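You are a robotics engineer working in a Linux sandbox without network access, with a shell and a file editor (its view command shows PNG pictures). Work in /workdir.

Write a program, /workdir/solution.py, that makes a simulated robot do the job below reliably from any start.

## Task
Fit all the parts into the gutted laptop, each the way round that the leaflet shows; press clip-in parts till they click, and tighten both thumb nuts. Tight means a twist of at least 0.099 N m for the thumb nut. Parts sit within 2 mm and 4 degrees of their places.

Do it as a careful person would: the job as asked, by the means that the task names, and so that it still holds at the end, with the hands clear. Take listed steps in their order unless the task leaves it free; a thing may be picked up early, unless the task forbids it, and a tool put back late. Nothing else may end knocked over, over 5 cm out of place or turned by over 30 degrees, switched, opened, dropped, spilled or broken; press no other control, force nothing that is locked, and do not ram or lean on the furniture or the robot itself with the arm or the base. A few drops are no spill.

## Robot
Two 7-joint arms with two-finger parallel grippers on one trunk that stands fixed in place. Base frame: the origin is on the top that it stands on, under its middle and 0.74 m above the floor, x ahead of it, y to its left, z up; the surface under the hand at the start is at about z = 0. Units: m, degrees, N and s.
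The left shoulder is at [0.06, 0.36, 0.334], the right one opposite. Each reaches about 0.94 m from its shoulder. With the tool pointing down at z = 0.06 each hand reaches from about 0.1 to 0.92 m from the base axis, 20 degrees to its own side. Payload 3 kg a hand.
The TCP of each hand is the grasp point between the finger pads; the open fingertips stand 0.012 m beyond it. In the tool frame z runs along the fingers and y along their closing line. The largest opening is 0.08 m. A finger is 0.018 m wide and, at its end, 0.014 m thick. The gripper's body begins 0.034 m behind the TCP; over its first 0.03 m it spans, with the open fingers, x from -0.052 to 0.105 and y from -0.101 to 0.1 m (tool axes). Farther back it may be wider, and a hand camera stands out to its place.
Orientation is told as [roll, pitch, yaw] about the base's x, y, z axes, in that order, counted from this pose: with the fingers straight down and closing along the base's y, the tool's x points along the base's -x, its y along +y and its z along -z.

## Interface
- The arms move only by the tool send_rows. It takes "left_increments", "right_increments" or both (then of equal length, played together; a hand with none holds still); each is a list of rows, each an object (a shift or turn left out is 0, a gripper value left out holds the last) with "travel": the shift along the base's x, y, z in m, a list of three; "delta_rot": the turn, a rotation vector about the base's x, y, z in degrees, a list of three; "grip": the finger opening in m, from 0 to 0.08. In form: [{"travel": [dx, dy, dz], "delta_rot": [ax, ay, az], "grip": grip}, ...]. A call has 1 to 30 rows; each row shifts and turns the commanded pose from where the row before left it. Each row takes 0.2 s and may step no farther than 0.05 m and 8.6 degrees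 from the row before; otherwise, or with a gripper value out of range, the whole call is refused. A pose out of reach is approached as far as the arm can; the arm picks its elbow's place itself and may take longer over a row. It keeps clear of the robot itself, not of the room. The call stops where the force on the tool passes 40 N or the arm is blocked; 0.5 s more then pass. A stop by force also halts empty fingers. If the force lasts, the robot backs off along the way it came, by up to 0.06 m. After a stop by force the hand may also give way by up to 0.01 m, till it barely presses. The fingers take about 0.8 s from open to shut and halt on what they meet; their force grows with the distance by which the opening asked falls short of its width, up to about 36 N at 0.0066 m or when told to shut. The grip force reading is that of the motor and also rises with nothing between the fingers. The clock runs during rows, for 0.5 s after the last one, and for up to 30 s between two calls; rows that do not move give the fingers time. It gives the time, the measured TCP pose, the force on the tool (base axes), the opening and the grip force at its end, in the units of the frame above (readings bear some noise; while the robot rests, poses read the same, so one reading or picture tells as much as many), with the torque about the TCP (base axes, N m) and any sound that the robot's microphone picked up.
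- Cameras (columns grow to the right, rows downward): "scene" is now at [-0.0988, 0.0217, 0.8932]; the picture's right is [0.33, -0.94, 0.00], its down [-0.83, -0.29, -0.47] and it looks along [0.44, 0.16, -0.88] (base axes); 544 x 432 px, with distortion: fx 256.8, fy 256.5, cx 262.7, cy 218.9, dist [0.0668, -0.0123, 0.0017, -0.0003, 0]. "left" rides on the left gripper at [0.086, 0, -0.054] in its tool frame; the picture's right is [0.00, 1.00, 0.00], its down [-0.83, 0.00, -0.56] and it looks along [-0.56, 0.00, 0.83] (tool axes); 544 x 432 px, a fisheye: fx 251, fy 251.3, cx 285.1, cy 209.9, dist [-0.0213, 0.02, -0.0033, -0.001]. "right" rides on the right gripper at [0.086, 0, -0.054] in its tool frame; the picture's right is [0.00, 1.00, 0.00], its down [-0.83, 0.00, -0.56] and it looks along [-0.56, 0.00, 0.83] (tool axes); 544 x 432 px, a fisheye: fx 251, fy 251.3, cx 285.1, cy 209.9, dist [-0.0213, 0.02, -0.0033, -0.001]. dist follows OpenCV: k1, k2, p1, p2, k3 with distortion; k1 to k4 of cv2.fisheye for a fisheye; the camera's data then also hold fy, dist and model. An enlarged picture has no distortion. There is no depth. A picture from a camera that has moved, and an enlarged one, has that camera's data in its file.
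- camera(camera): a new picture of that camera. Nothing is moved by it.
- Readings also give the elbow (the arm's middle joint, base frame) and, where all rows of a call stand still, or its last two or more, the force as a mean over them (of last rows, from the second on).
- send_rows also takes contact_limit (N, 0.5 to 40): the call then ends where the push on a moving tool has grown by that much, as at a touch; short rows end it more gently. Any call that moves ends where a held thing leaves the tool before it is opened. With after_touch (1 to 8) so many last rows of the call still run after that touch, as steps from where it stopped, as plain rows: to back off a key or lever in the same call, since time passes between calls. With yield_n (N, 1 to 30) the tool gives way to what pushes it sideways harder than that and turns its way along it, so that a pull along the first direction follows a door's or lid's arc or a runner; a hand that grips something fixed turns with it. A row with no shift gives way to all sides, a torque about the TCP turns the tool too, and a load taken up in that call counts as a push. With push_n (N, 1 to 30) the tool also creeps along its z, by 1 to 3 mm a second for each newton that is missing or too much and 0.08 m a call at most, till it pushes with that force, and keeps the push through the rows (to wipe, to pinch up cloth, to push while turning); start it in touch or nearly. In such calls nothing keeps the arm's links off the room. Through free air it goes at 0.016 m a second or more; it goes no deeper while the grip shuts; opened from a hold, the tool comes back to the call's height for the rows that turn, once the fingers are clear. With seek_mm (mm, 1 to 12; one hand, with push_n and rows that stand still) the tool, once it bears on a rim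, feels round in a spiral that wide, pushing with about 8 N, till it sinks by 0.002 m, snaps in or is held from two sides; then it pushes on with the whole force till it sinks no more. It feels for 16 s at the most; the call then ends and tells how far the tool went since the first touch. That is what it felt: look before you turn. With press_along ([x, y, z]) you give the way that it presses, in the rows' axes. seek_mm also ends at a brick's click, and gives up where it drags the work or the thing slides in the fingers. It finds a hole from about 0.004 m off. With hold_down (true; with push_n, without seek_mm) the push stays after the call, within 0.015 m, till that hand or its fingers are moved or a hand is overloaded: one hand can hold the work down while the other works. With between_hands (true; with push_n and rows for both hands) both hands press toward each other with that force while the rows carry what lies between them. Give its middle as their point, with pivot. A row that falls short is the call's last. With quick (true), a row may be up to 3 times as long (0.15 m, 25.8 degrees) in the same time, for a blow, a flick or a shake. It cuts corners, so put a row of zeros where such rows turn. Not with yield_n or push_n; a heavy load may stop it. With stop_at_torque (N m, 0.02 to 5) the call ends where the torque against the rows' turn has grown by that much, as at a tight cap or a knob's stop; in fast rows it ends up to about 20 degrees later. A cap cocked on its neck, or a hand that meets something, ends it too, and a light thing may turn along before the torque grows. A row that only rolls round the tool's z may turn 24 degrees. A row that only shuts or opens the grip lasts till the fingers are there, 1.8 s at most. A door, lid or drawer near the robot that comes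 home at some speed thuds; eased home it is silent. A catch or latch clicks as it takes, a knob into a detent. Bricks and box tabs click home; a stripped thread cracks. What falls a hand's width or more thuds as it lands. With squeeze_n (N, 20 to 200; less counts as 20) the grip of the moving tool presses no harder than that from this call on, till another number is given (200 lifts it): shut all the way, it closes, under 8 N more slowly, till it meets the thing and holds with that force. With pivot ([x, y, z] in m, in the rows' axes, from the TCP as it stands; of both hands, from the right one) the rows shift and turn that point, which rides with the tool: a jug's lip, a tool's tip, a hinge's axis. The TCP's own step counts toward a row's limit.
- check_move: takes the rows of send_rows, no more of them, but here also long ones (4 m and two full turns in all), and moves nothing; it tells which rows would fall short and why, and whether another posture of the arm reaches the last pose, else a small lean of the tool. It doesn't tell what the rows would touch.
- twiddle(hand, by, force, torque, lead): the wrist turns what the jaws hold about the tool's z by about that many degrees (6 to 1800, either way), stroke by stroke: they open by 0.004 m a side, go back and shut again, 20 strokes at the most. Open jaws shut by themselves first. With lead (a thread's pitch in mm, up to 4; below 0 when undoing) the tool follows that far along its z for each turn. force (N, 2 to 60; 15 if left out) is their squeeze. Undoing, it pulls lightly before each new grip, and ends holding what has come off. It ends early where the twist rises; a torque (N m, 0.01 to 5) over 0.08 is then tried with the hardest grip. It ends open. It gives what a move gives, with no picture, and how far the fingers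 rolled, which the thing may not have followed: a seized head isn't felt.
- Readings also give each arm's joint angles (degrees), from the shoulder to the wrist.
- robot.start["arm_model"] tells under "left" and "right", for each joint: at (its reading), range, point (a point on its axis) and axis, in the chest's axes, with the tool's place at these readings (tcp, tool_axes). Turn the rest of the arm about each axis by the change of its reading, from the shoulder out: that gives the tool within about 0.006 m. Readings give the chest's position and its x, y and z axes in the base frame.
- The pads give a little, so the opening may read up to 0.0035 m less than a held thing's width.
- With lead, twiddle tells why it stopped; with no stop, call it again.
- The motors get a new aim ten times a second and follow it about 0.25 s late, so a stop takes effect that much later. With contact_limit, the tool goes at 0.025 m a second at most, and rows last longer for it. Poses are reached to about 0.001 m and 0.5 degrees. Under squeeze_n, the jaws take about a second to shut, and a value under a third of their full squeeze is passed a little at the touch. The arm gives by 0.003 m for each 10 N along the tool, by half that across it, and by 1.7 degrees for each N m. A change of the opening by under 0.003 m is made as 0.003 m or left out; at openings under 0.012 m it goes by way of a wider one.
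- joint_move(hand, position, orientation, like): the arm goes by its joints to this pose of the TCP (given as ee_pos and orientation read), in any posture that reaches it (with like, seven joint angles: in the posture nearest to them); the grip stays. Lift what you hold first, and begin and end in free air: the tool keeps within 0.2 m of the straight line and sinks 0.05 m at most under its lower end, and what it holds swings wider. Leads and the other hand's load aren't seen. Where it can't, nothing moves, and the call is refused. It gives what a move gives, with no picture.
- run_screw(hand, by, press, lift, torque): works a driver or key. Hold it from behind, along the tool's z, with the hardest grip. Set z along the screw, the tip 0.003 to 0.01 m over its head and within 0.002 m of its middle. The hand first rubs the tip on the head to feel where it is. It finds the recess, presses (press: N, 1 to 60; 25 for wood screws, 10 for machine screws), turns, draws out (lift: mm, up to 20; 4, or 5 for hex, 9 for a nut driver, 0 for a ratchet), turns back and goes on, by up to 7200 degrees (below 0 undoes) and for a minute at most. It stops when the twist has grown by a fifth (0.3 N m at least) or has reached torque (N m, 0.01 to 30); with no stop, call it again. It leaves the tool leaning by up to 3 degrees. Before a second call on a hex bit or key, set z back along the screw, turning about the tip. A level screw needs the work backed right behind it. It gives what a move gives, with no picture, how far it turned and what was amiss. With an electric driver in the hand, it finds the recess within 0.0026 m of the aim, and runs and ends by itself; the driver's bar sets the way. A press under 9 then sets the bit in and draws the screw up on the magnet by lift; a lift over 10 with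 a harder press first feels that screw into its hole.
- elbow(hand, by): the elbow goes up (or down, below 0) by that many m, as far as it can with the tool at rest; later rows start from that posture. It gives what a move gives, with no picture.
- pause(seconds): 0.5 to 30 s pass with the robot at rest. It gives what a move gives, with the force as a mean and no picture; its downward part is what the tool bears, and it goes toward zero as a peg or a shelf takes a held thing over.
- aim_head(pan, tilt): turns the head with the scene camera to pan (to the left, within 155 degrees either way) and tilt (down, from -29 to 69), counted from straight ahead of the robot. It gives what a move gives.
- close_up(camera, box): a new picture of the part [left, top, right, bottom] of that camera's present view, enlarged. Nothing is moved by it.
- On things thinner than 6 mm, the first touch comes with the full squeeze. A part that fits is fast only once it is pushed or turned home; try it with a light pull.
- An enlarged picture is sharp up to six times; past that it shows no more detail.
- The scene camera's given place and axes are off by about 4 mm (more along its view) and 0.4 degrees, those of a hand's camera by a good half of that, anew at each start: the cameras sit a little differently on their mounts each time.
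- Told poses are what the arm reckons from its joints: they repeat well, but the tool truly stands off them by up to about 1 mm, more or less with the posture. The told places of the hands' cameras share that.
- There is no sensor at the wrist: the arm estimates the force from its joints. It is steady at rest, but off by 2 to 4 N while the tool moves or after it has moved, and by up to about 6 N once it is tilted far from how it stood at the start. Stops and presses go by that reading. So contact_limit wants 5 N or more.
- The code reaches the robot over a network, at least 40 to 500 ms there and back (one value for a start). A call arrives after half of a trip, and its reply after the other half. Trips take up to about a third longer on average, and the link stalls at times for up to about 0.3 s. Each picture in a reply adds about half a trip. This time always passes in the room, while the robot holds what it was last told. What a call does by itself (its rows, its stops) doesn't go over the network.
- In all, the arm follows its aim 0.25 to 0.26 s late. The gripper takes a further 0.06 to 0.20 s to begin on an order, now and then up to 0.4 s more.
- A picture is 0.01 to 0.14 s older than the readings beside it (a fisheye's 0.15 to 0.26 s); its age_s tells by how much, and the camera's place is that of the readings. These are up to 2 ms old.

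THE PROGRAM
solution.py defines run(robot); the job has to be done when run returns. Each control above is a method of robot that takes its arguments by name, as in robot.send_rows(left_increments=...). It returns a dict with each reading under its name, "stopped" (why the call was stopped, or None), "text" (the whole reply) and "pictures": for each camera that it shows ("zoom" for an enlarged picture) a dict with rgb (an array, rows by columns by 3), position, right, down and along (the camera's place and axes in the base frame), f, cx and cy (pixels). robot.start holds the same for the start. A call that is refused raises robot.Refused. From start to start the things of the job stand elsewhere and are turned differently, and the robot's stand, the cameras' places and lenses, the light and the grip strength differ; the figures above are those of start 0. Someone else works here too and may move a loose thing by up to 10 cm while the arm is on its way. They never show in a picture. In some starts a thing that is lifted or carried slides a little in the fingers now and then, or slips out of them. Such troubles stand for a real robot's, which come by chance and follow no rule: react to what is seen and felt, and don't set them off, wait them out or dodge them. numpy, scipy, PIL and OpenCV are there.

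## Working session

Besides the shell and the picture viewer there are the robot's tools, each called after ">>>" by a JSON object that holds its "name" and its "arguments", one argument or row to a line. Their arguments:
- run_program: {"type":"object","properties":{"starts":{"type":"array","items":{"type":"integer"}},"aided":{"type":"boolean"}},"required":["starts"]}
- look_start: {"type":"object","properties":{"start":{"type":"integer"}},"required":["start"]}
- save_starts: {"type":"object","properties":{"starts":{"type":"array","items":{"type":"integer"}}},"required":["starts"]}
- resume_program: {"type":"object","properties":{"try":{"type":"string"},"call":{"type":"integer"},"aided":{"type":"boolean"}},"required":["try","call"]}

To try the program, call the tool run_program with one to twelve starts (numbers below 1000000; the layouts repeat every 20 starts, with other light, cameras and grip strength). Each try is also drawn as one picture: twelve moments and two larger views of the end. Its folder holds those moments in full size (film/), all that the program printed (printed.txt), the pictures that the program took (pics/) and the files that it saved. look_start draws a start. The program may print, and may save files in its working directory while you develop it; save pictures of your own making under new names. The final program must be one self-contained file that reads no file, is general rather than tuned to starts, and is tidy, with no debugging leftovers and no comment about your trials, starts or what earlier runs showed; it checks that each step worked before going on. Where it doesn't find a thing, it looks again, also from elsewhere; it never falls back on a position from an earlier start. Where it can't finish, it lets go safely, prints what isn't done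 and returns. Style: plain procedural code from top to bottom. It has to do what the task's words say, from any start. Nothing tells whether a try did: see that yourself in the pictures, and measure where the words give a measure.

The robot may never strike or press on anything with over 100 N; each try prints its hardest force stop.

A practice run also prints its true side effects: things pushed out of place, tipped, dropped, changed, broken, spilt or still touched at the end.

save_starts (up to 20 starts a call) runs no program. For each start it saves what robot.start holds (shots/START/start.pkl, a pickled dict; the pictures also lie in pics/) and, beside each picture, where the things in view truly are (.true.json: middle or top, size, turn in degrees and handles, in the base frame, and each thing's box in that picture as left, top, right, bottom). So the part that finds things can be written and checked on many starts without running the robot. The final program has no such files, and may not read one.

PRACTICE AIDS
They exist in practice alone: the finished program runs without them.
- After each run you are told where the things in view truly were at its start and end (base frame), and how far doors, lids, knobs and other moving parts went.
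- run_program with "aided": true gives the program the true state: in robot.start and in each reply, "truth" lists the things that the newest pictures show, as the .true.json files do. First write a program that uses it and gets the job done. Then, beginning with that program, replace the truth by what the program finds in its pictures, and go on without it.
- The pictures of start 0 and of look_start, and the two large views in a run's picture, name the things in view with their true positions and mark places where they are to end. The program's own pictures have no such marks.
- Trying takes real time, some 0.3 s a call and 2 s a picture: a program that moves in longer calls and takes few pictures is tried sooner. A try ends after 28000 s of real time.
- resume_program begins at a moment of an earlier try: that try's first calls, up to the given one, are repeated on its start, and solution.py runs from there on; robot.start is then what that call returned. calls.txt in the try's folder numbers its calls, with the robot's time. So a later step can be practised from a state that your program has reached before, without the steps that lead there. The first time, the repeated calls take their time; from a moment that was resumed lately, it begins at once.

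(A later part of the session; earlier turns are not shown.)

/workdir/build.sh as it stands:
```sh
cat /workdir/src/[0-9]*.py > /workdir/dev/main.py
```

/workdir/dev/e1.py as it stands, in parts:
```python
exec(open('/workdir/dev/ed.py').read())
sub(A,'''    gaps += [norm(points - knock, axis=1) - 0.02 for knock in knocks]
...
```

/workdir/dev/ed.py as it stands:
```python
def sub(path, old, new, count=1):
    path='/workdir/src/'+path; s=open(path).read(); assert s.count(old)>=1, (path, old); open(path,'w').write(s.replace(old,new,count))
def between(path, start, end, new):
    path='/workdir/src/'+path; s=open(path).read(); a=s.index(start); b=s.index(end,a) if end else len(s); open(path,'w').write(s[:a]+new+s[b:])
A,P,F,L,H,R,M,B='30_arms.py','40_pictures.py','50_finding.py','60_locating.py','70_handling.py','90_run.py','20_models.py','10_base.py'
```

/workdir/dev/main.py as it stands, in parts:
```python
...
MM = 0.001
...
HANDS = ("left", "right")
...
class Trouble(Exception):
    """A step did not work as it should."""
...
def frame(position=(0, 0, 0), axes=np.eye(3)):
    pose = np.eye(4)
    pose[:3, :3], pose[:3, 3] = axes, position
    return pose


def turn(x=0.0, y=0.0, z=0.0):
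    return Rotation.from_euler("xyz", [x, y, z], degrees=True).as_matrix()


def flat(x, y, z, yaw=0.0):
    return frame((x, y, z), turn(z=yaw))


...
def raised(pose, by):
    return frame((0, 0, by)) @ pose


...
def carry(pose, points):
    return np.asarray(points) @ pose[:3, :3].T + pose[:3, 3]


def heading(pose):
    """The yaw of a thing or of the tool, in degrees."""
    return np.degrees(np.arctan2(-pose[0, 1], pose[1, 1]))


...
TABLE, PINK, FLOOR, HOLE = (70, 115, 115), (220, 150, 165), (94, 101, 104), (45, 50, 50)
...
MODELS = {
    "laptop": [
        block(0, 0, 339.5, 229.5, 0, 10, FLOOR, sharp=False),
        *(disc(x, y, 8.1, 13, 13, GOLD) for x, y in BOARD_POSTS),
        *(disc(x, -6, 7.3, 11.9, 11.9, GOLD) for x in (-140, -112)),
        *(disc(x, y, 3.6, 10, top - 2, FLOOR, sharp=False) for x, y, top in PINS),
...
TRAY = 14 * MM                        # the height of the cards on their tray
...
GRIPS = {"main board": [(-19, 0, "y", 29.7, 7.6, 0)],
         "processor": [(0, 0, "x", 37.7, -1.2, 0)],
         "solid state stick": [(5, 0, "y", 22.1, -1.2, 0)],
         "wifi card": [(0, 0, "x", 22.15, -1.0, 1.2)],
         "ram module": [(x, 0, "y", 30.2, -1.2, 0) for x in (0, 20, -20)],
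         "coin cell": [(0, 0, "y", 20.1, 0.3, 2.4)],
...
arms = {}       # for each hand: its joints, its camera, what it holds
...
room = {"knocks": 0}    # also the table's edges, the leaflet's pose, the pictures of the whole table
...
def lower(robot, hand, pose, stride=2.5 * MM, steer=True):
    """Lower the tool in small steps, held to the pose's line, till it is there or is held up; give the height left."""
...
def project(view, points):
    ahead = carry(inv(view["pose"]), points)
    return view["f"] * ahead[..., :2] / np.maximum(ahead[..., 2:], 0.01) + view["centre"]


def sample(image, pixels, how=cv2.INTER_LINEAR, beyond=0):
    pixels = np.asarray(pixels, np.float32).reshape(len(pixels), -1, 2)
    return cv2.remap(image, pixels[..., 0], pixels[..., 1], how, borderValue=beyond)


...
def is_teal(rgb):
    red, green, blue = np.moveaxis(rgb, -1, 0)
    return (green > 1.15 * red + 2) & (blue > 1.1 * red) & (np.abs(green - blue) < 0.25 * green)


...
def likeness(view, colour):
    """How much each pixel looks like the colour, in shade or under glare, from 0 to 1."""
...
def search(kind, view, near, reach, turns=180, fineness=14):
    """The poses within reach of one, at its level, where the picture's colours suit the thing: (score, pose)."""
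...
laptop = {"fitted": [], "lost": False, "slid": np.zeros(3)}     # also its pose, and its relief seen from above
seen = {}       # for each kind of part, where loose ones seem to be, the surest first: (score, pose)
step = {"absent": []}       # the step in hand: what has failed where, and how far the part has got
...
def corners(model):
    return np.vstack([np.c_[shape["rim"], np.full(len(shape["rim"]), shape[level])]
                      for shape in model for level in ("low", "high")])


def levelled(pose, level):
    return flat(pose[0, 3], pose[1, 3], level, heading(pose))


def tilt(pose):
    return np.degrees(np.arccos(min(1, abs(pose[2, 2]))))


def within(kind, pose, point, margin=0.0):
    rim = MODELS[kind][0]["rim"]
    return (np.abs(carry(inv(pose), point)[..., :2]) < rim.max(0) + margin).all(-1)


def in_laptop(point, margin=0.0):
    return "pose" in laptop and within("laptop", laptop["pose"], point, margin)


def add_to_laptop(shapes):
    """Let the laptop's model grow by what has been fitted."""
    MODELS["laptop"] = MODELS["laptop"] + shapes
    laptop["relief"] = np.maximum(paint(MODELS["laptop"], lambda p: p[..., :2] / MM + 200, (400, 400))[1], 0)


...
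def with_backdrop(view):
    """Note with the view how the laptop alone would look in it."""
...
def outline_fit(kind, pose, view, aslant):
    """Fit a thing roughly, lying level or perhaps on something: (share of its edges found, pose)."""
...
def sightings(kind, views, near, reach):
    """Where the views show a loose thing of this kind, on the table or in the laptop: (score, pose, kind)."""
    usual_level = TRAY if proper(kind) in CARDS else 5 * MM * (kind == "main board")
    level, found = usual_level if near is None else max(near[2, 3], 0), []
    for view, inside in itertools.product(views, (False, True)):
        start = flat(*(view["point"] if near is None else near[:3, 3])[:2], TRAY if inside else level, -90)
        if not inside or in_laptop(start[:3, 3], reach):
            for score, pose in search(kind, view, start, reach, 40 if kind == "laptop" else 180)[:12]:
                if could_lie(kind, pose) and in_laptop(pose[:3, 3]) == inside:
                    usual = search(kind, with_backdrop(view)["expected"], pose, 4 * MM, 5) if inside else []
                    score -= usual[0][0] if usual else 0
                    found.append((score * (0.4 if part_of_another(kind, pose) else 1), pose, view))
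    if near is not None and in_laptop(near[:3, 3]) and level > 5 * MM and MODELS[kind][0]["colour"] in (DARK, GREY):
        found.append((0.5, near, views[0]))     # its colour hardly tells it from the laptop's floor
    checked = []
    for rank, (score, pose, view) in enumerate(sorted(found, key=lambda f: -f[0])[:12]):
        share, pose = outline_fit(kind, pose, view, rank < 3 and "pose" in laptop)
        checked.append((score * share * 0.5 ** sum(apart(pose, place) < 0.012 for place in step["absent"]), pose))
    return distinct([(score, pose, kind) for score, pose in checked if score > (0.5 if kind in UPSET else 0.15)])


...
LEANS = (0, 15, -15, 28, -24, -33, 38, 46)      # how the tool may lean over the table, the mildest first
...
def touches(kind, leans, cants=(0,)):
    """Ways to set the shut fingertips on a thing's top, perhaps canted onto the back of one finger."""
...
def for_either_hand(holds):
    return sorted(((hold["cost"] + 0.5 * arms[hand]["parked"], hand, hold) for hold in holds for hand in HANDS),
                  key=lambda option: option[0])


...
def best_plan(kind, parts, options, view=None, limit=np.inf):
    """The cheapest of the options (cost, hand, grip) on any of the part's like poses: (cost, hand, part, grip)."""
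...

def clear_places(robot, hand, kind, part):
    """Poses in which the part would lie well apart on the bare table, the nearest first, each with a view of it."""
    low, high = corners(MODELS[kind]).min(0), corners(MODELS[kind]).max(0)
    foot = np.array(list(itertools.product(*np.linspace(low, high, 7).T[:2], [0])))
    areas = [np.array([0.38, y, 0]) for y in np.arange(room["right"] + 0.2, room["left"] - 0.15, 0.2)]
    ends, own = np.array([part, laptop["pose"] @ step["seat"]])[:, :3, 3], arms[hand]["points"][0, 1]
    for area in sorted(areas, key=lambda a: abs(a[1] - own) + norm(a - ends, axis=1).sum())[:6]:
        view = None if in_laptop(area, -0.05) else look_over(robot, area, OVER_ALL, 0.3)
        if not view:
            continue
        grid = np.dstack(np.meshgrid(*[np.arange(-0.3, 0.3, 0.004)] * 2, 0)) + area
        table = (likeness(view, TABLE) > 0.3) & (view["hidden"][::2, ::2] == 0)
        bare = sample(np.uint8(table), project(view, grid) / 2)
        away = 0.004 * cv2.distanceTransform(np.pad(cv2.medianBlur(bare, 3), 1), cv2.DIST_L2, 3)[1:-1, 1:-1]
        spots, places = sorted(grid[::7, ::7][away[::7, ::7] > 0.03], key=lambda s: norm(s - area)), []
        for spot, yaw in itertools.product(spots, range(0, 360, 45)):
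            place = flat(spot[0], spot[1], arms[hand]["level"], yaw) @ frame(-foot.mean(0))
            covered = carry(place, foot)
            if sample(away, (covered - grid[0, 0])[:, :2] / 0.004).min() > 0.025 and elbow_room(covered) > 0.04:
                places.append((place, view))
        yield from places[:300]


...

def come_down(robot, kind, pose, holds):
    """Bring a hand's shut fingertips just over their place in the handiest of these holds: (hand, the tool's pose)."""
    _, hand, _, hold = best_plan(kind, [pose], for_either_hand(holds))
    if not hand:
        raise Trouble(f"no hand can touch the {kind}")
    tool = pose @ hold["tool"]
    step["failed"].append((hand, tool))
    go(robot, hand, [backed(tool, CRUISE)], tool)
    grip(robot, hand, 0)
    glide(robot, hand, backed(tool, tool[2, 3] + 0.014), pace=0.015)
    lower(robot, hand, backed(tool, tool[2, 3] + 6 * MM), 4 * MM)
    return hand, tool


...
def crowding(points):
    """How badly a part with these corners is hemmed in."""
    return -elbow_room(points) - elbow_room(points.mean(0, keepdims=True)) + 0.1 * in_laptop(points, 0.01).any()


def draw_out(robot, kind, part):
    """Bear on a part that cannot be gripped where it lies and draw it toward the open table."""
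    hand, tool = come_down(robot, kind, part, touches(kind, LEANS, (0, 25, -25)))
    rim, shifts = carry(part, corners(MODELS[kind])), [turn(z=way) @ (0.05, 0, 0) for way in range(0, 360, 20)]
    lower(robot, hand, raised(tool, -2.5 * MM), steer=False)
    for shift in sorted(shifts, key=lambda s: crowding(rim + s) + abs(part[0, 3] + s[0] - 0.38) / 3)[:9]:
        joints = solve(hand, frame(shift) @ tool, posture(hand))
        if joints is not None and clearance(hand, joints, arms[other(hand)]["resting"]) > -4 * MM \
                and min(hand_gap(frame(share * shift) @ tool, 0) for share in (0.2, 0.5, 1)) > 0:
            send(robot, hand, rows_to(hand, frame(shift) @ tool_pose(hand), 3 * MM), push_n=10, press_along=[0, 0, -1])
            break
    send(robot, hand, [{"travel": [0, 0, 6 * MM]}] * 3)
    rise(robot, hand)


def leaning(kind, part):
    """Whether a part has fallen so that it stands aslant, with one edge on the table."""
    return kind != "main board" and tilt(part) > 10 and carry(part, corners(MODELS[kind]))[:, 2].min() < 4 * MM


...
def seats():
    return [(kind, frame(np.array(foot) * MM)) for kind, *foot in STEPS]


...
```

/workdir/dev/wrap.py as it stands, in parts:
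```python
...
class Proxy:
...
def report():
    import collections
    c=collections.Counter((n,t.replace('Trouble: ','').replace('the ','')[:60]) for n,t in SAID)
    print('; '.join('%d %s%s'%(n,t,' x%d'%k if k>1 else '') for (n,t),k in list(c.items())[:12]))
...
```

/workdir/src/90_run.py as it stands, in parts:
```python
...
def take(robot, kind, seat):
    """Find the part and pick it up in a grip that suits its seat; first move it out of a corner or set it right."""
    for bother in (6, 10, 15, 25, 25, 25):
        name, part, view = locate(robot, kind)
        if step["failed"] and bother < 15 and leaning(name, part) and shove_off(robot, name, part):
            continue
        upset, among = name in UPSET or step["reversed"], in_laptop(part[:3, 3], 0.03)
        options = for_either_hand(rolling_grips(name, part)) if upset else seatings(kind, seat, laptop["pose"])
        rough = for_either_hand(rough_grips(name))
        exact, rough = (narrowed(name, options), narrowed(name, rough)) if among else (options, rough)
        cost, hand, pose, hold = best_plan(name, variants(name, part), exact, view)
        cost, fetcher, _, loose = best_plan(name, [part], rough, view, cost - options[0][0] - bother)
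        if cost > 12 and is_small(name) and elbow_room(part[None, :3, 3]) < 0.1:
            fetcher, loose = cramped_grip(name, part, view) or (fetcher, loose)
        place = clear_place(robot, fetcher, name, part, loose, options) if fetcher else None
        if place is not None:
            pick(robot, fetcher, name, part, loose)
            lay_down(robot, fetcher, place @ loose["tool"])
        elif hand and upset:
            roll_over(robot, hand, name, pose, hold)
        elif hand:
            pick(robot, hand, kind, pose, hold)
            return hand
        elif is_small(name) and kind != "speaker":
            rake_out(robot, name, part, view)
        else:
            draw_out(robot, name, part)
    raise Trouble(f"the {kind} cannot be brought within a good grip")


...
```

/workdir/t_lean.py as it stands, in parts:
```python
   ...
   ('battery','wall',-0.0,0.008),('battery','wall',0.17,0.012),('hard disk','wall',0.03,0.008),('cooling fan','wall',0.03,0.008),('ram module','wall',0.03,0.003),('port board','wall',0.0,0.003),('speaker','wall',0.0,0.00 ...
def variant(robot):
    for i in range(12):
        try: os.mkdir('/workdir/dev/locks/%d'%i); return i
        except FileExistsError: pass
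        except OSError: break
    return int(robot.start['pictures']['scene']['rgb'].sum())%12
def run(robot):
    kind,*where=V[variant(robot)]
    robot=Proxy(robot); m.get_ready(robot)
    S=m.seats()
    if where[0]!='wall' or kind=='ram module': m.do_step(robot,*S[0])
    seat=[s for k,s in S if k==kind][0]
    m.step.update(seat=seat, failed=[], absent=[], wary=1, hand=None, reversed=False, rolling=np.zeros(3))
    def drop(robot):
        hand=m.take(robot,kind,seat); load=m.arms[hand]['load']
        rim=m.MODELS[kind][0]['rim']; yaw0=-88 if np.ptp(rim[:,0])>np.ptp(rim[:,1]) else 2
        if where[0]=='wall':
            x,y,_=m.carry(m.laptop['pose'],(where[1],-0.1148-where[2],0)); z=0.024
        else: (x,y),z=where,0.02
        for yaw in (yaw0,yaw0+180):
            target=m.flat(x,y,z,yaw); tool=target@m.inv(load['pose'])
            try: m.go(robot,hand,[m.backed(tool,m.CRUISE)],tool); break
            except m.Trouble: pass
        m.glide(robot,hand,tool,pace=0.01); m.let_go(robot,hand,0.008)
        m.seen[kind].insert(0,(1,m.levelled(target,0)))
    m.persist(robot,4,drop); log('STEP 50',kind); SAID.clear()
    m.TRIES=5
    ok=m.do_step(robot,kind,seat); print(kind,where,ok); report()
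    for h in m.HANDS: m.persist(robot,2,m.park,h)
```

View /workdir/o.png

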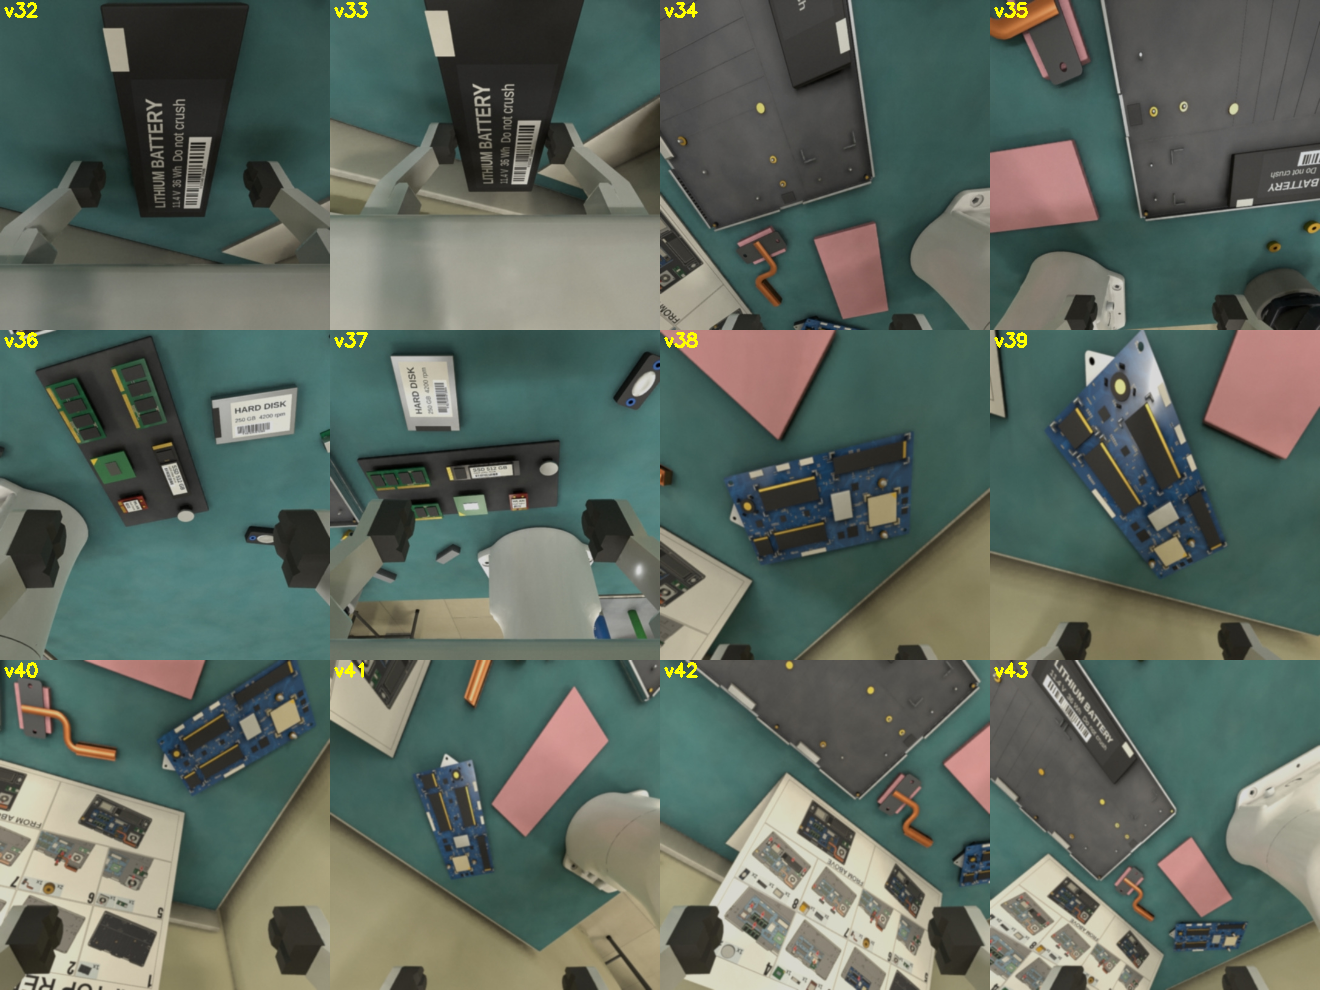

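```bash
cd /workdir; cat > dev/t_bat2.py <<'EOF'
import sys,glob,os,json,pickle,numpy as np,cv2,time
sys.path.insert(0,'/workdir/dev')
import main as m
from main import *
S=m.seats()
for h in HANDS: arms[h]={'gain':np.ones(3,np.float32),'level':0,'points':np.array([[0.06,0.36,0]])}
room.update(front=-0.1,back=0.75,left=1.0,right=-0.9)
m.room_gap=lambda p: np.ones(len(p))
laptop['pose']=flat(0.289,0.047,0,-90.1); add_to_laptop([])
for k in GRIPS: seen[k]=[]
def load(n):
    d=pickle.load(open('/workdir/runs/092_start130/v_%03d.pkl'%n,'rb'))
    d.update(rgb=np.float32(cv2.imdecode(d['jpg'],1)[...,::-1])/0.85,hidden=cv2.imdecode(d['hid'],0),maps={})
    t=d['rgb'][is_teal(d['rgb'])]
    if len(t): arms[d['hand']]['gain']=np.float32(TABLE/np.median(t,axis=0))
    return d
for n in range(34,60):
    v=load(n)
    if not in_laptop(v['point'],0.15): continue
    start=flat(*v['point'][:2],TRAY,-90)
    out=[]
    for score,pose in search('battery',v,start,0.25)[:12]:
        if in_laptop(pose[:3,3]):
            u=search('battery',with_backdrop(v)['expected'],pose,4*MM,5)
            sh,p=outline_fit('battery',pose,v,True)
            out.append((round(float(score),2),round(float(u[0][0]),2) if u else 0,np.round(pose[:2,3]*1e3).tolist(),round(heading(pose)),'share %.2f'%sh,np.round(p[:3,3]*1e3).tolist(),round(tilt(p))))
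    print(n,v['hand'],np.round(v['point'],2),out[:3])
EOF
python dev/t_bat2.py; grep -n "^DARK\|DARK =\|FLOOR" src/20_models.py | head -3; sed -n 1,12p src/20_models.py
```

```text
34 right [0.23 0.19 0.  ] [(0.5, 0.44, [198.0, 104.0], -77, 'share 0.10', [198.0, 105.0, 14.0], 0), (0.47, 0.48, [373.0, 134.0], 90, 'share 0.29', [374.0, 132.0, 14.0], 16), (0.45, 0.5, [318.0, 198.0], -180, 'share 0.12', [319.0, 199.0, 11.0], 0)]
35 right [0.23 0.19 0.  ] [(0.56, 0.5, [198.0, 95.0], -84, 'share 0.26', [198.0, 94.0, 9.0], 7), (0.52, 0.41, [211.0, 31.0], 90, 'share 0.74', [211.0, 30.0, 14.0], 0), (0.48, 0.46, [245.0, 198.0], -180, 'share 0.09', [244.0, 199.0, 12.0], 17)]
42 left [0.48 0.22 0.  ] [(0.6, 0.59, [379.0, 133.0], 90, 'share 0.26', [378.0, 132.0, 12.0], 0), (0.58, 0.56, [379.0, 26.0], 90, 'share 0.22', [380.0, 28.0, 13.0], 0), (0.48, 0.46, [268.0, 193.0], -174, 'share 0.12', [267.0, 193.0, 14.0], 0)]
43 left [0.23 0.22 0.  ] [(0.69, 0.36, [211.0, 30.0], 90, 'share 0.74', [210.0, 31.0, 15.0], 0), (0.58, 0.59, [378.0, 137.0], 90, 'share 0.23', [376.0, 134.0, 14.0], 7), (0.52, 0.54, [378.0, 39.0], 90, 'share 0.18', [379.0, 38.0, 11.0], 0)]
44 right [ 0.48 -0.06  0.  ] [(0.6, 0.35, [242.0, -22.0], -90, 'share 0.41', [242.0, -22.0, 13.0], 0), (0.57, 0.59, [383.0, -9.0], 96, 'share 0.27', [385.0, -10.0, 13.0], 12), (0.56, 0.59, [383.0, 120.0], 90, 'share 0.36', [386.0, 122.0, 13.0], 19)]
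45 right [ 0.09 -0.06  0.  ] [(0.7, 0.38, [208.0, 30.0], 90, 'share 0.78', [209.0, 28.0, 13.0], 0), (0.48, 0.44, [255.0, 171.0], 174, 'share 0.17', [258.0, 173.0, 15.0], 9), (0.45, 0.42, [328.0, 98.0], 84, 'share 0.05', [328.0, 97.0, 13.0], 0)]
52 right [ 0.33 -0.25  0.  ] [(0.54, 0.58, [378.0, -7.0], 96, 'share 0.25', [377.0, -7.0, 13.0], 11), (0.51, 0.53, [322.0, -110.0], 0, 'share 0.32', [321.0, -110.0, 14.0], 15)]
53 right [ 0.33 -0.25  0.  ] [(0.61, 0.35, [241.0, -24.0], -90, 'share 0.36', [240.0, -23.0, 13.0], 0), (0.5, 0.53, [322.0, -110.0], 0, 'share 0.40', [321.0, -111.0, 12.0], 13), (0.46, 0.52, [378.0, -20.0], 103, 'share 0.20', [378.0, -19.0, 13.0], 17)]
56 left [0.48 0.22 0.  ] [(0.59, 0.6, [379.0, 142.0], 90, 'share 0.23', [378.0, 143.0, 12.0], 9), (0.55, 0.57, [379.0, 35.0], 90, 'share 0.18', [380.0, 35.0, 13.0], 0), (0.43, 0.39, [229.0, 39.0], 103, 'share 0.15', [227.0, 39.0, 14.0], 12)]
57 left [0.23 0.22 0.  ] [(0.7, 0.39, [211.0, 30.0], 90, 'share 0.76', [212.0, 32.0, 17.0], 0), (0.59, 0.59, [382.0, 146.0], 90, 'share 0.29', [381.0, 145.0, 14.0], 0), (0.57, 0.59, [382.0, 0.0], 96, 'share 0.20', [381.0, -1.0, 14.0], 0)]
58 right [ 0.48 -0.06  0.  ] [(0.59, 0.37, [242.0, -39.0], -90, 'share 0.35', [241.0, -39.0, 12.0], 0), (0.53, 0.59, [383.0, -4.0], 96, 'share 0.34', [383.0, -5.0, 13.0], 0), (0.5, 0.53, [383.0, 103.0], 96, 'share 0.21', [383.0, 102.0, 15.0], 0)]
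59 right [ 0.09 -0.06  0.  ] [(0.6, 0.38, [203.0, 30.0], 90, 'share 0.75', [205.0, 30.0, 15.0], 0), (0.45, 0.52, [345.0, 133.0], 122, 'share 0.15', [343.0, 134.0, 12.0], 0), (0.45, 0.5, [345.0, 21.0], 122, 'share 0.11', [344.0, 23.0, 13.0], 0)]
3:TABLE, PINK, FLOOR, HOLE = (70, 115, 115), (220, 150, 165), (94, 101, 104), (45, 50, 50)
4:DARK, GREY, SILVER, STEEL, WHITE = (58, 63, 63), (118, 127, 130), (160, 171, 174), (195, 208, 208), (212, 226, 224)
56:        block(0, 0, 339.5, 229.5, 0, 10, FLOOR, sharp=False),
# ---------------------------------------------------------------- what the things look like

TABLE, PINK, FLOOR, HOLE = (70, 115, 115), (220, 150, 165), (94, 101, 104), (45, 50, 50)
DARK, GREY, SILVER, STEEL, WHITE = (58, 63, 63), (118, 127, 130), (160, 171, 174), (195, 208, 208), (212, 226, 224)
GREEN, BLUE, RED = (62, 118, 88), (62, 90, 128), (145, 72, 66)
YELLOW, GOLD, COPPER, BEIGE = (228, 200, 88), (195, 178, 90), (177, 114, 70), (215, 214, 180)


def prism(rim, low, high, colour, sharp=True):
    """The rim runs anticlockwise. Only sharp prisms have edges to measure by; the others just hide things."""
    return {"rim": np.array(rim, float) * MM, "low": low * MM, "high": high * MM, "colour": colour, "sharp": sharp,
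            "shade": 0.55}
```

```bash
cd /workdir; cat > /tmp/e.py <<'EOF'
exec(open('/workdir/dev/ed.py').read())
sub(H,'def leaning(kind, part):','def propped(kind, part):')
sub(R,'leaning(name, part)','propped(name, part)')
sub(H,'''def come_down(robot, kind, pose, holds):''','''def come_down(robot, kind, pose, holds, view=None):''')
sub(H,'''best_plan(kind, [pose], for_either_hand(holds))
    if not hand:
        raise Trouble(f"no hand can touch''','''best_plan(kind, [pose], for_either_hand(holds), view)
    if not hand:
        raise Trouble(f"no hand can touch''')
sub(H,'''def draw_out(robot, kind, part):
    """Bear on a part that cannot be gripped where it lies and draw it toward the open table."""
    hand, tool = come_down(robot, kind, part, touches(kind, LEANS, (0, 25, -25)))
    rim, shifts = carry(part, corners(MODELS[kind])), [turn(z=way) @ (0.05, 0, 0) for way in range(0, 360, 20)]
    lower(robot, hand, raised(tool, -2.5 * MM), steer=False)
    for shift in sorted(shifts, key=lambda s: crowding(rim + s) + abs(part[0, 3] + s[0] - 0.38) / 3)[:9]:
''','''def draw_out(robot, kind, part, view):
    """Bear on a part that cannot be gripped where it lies and draw it toward the open table."""
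    def hardship(shift):
        ground = np.vstack([foot + share * shift for share in (0.25, 0.5, 0.75, 1)] + [about + shift]) * (1, 1, 0)
        ground = ground[~within(kind, part, ground, 2 * MM)]
        bare = sample(likeness(view, TABLE), project(view, ground) / 2, beyond=0.5) > 0.2
        return crowding(rim + shift) + abs(part[0, 3] + shift[0] - 0.38) / 3 - (step["wary"] > 1) * bare.mean()

    rim, foot, about = (carry(part, p) for p in (corners(MODELS[kind]), footprint(kind), footprint(kind, 0.02)))
    hand, tool = come_down(robot, kind, part, touches(kind, LEANS, (0, 25, -25)), view)
    if lower(robot, hand, raised(tool, -2.5 * MM), steer=False) > 7 * MM:
        raise Trouble(f"the fingers do not get down onto the {kind}")
    for shift in sorted((turn(z=way) @ (0.05, 0, 0) for way in range(0, 360, 20)), key=hardship)[:9]:
''')
sub(H,'''def clear_places(robot, hand, kind, part):
    """Poses in which the part would lie well apart on the bare table, the nearest first, each with a view of it."""
    low, high = corners(MODELS[kind]).min(0), corners(MODELS[kind]).max(0)
    foot = np.array(list(itertools.product(*np.linspace(low, high, 7).T[:2], [0])))
''','''def footprint(kind, margin=0.0):
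    """A grid of points on the ground under a part, in its own frame."""
    low, high = corners(MODELS[kind]).min(0) - margin, corners(MODELS[kind]).max(0) + margin
    return np.array(list(itertools.product(*np.linspace(low, high, 7).T[:2], [0])))


def clear_places(robot, hand, kind, part):
    """Poses in which the part would lie well apart on the bare table, the nearest first, each with a view of it."""
    foot = footprint(kind)
''')
sub(R,'draw_out(robot, name, part)','draw_out(robot, name, part, view)')
sub(R,'''            continue
''','''            continue
        if step["wary"] > 50 and part[2, 3] < 5 * MM:       # time and again the fingers found no room beside it
            step["wary"] /= 4
            draw_out(robot, name, part, view)
            continue
''')
sub(L,'''    for rank, (score, pose, view) in enumerate(sorted(found, key=lambda f: -f[0])[:12]):
''','''    found.sort(key=lambda f: -f[0])
    for rank, (score, pose, view) in enumerate(found[:12] + [f for f in found[12:] if in_laptop(f[1][:3, 3])][:4]):
''')
EOF
cp -r src src_092; python /tmp/e.py; sh build.sh; python dev/unused.py
cat >> dev/t_bat2.py <<'EOF'
EOF
sed -i 's/^for n in range(34,60):/t=time.time(); f=however_it_lies("battery",[load(n) for n in range(40,52)],None,0.25); print(time.time()-t,[(round(s,2),np.round(p[:3,3],3)) for s,p,_ in f[:6]])\nfor n in []:/' dev/t_bat2.py; python dev/t_bat2.py
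```

```text
unused global run
long [] 2091 lines
3.8096656799316406 [(np.float64(0.24), array([0.21 , 0.031, 0.015])), (np.float64(0.18), array([ 0.327, -0.247,  0.   ])), (np.float64(0.18), array([ 0.463,  0.178, -0.002]))]
```

```bash
cd /workdir; python - <<'EOF'
s=open('t_lean.py').read()
a=s.index('V=['); b=s.index('def variant')
s=s[:a]+'''V=[('solid state stick',.273,.29),('hard disk',.279,.285),('solid state stick',.273,.33),('hard disk',.279,.37),('wifi card',.270,.31),('port board',.272,.33),
   ('battery','wall',0.12,0.008),('battery','wall',0.165,0.012),('hard disk','wall',0.125,0.008),('cooling fan','wall',0.125,0.008),('battery','wall',0.14,0.018),('battery','in',0.215,0.0)]
class Late(BaseException): pass
_send=m.send
def send(*a,**k):
    if time.time()-T0>600: raise Late()
    return _send(*a,**k)
m.send=send
'''+s[b:]
s=s.replace("if where[0]!='wall' or kind=='ram module':","if where[0]!='wall' or kind=='cooling fan':")
s=s.replace("(where[1],-0.1148-where[2],0)); z=0.024","(where[1],0.1148+where[2],0)); z=0.024\n        elif where[0]=='in': x,y,z=where[1],where[2],0.022")
s=s.replace("m.seen[kind].insert(0,(1,m.levelled(target,0)))","if where[0]!='in': m.seen[kind].insert(0,(1,m.levelled(target,0)))")
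s=s.replace("m.TRIES=5","m.TRIES=9").replace("def run(robot):","def run(robot):\n    try: run2(robot)\n    except Late: print('LATE'); report()\ndef run2(robot):")
s=s.replace("    robot=Proxy(robot);","    print(kind,where); robot=Proxy(robot);")
open('t_lean.py','w').write(s)
EOF
rm -rf dev/locks; mkdir dev/locks; cp t_lean.py solution.py; python -m py_compile solution.py
```

```text
(no output)
```

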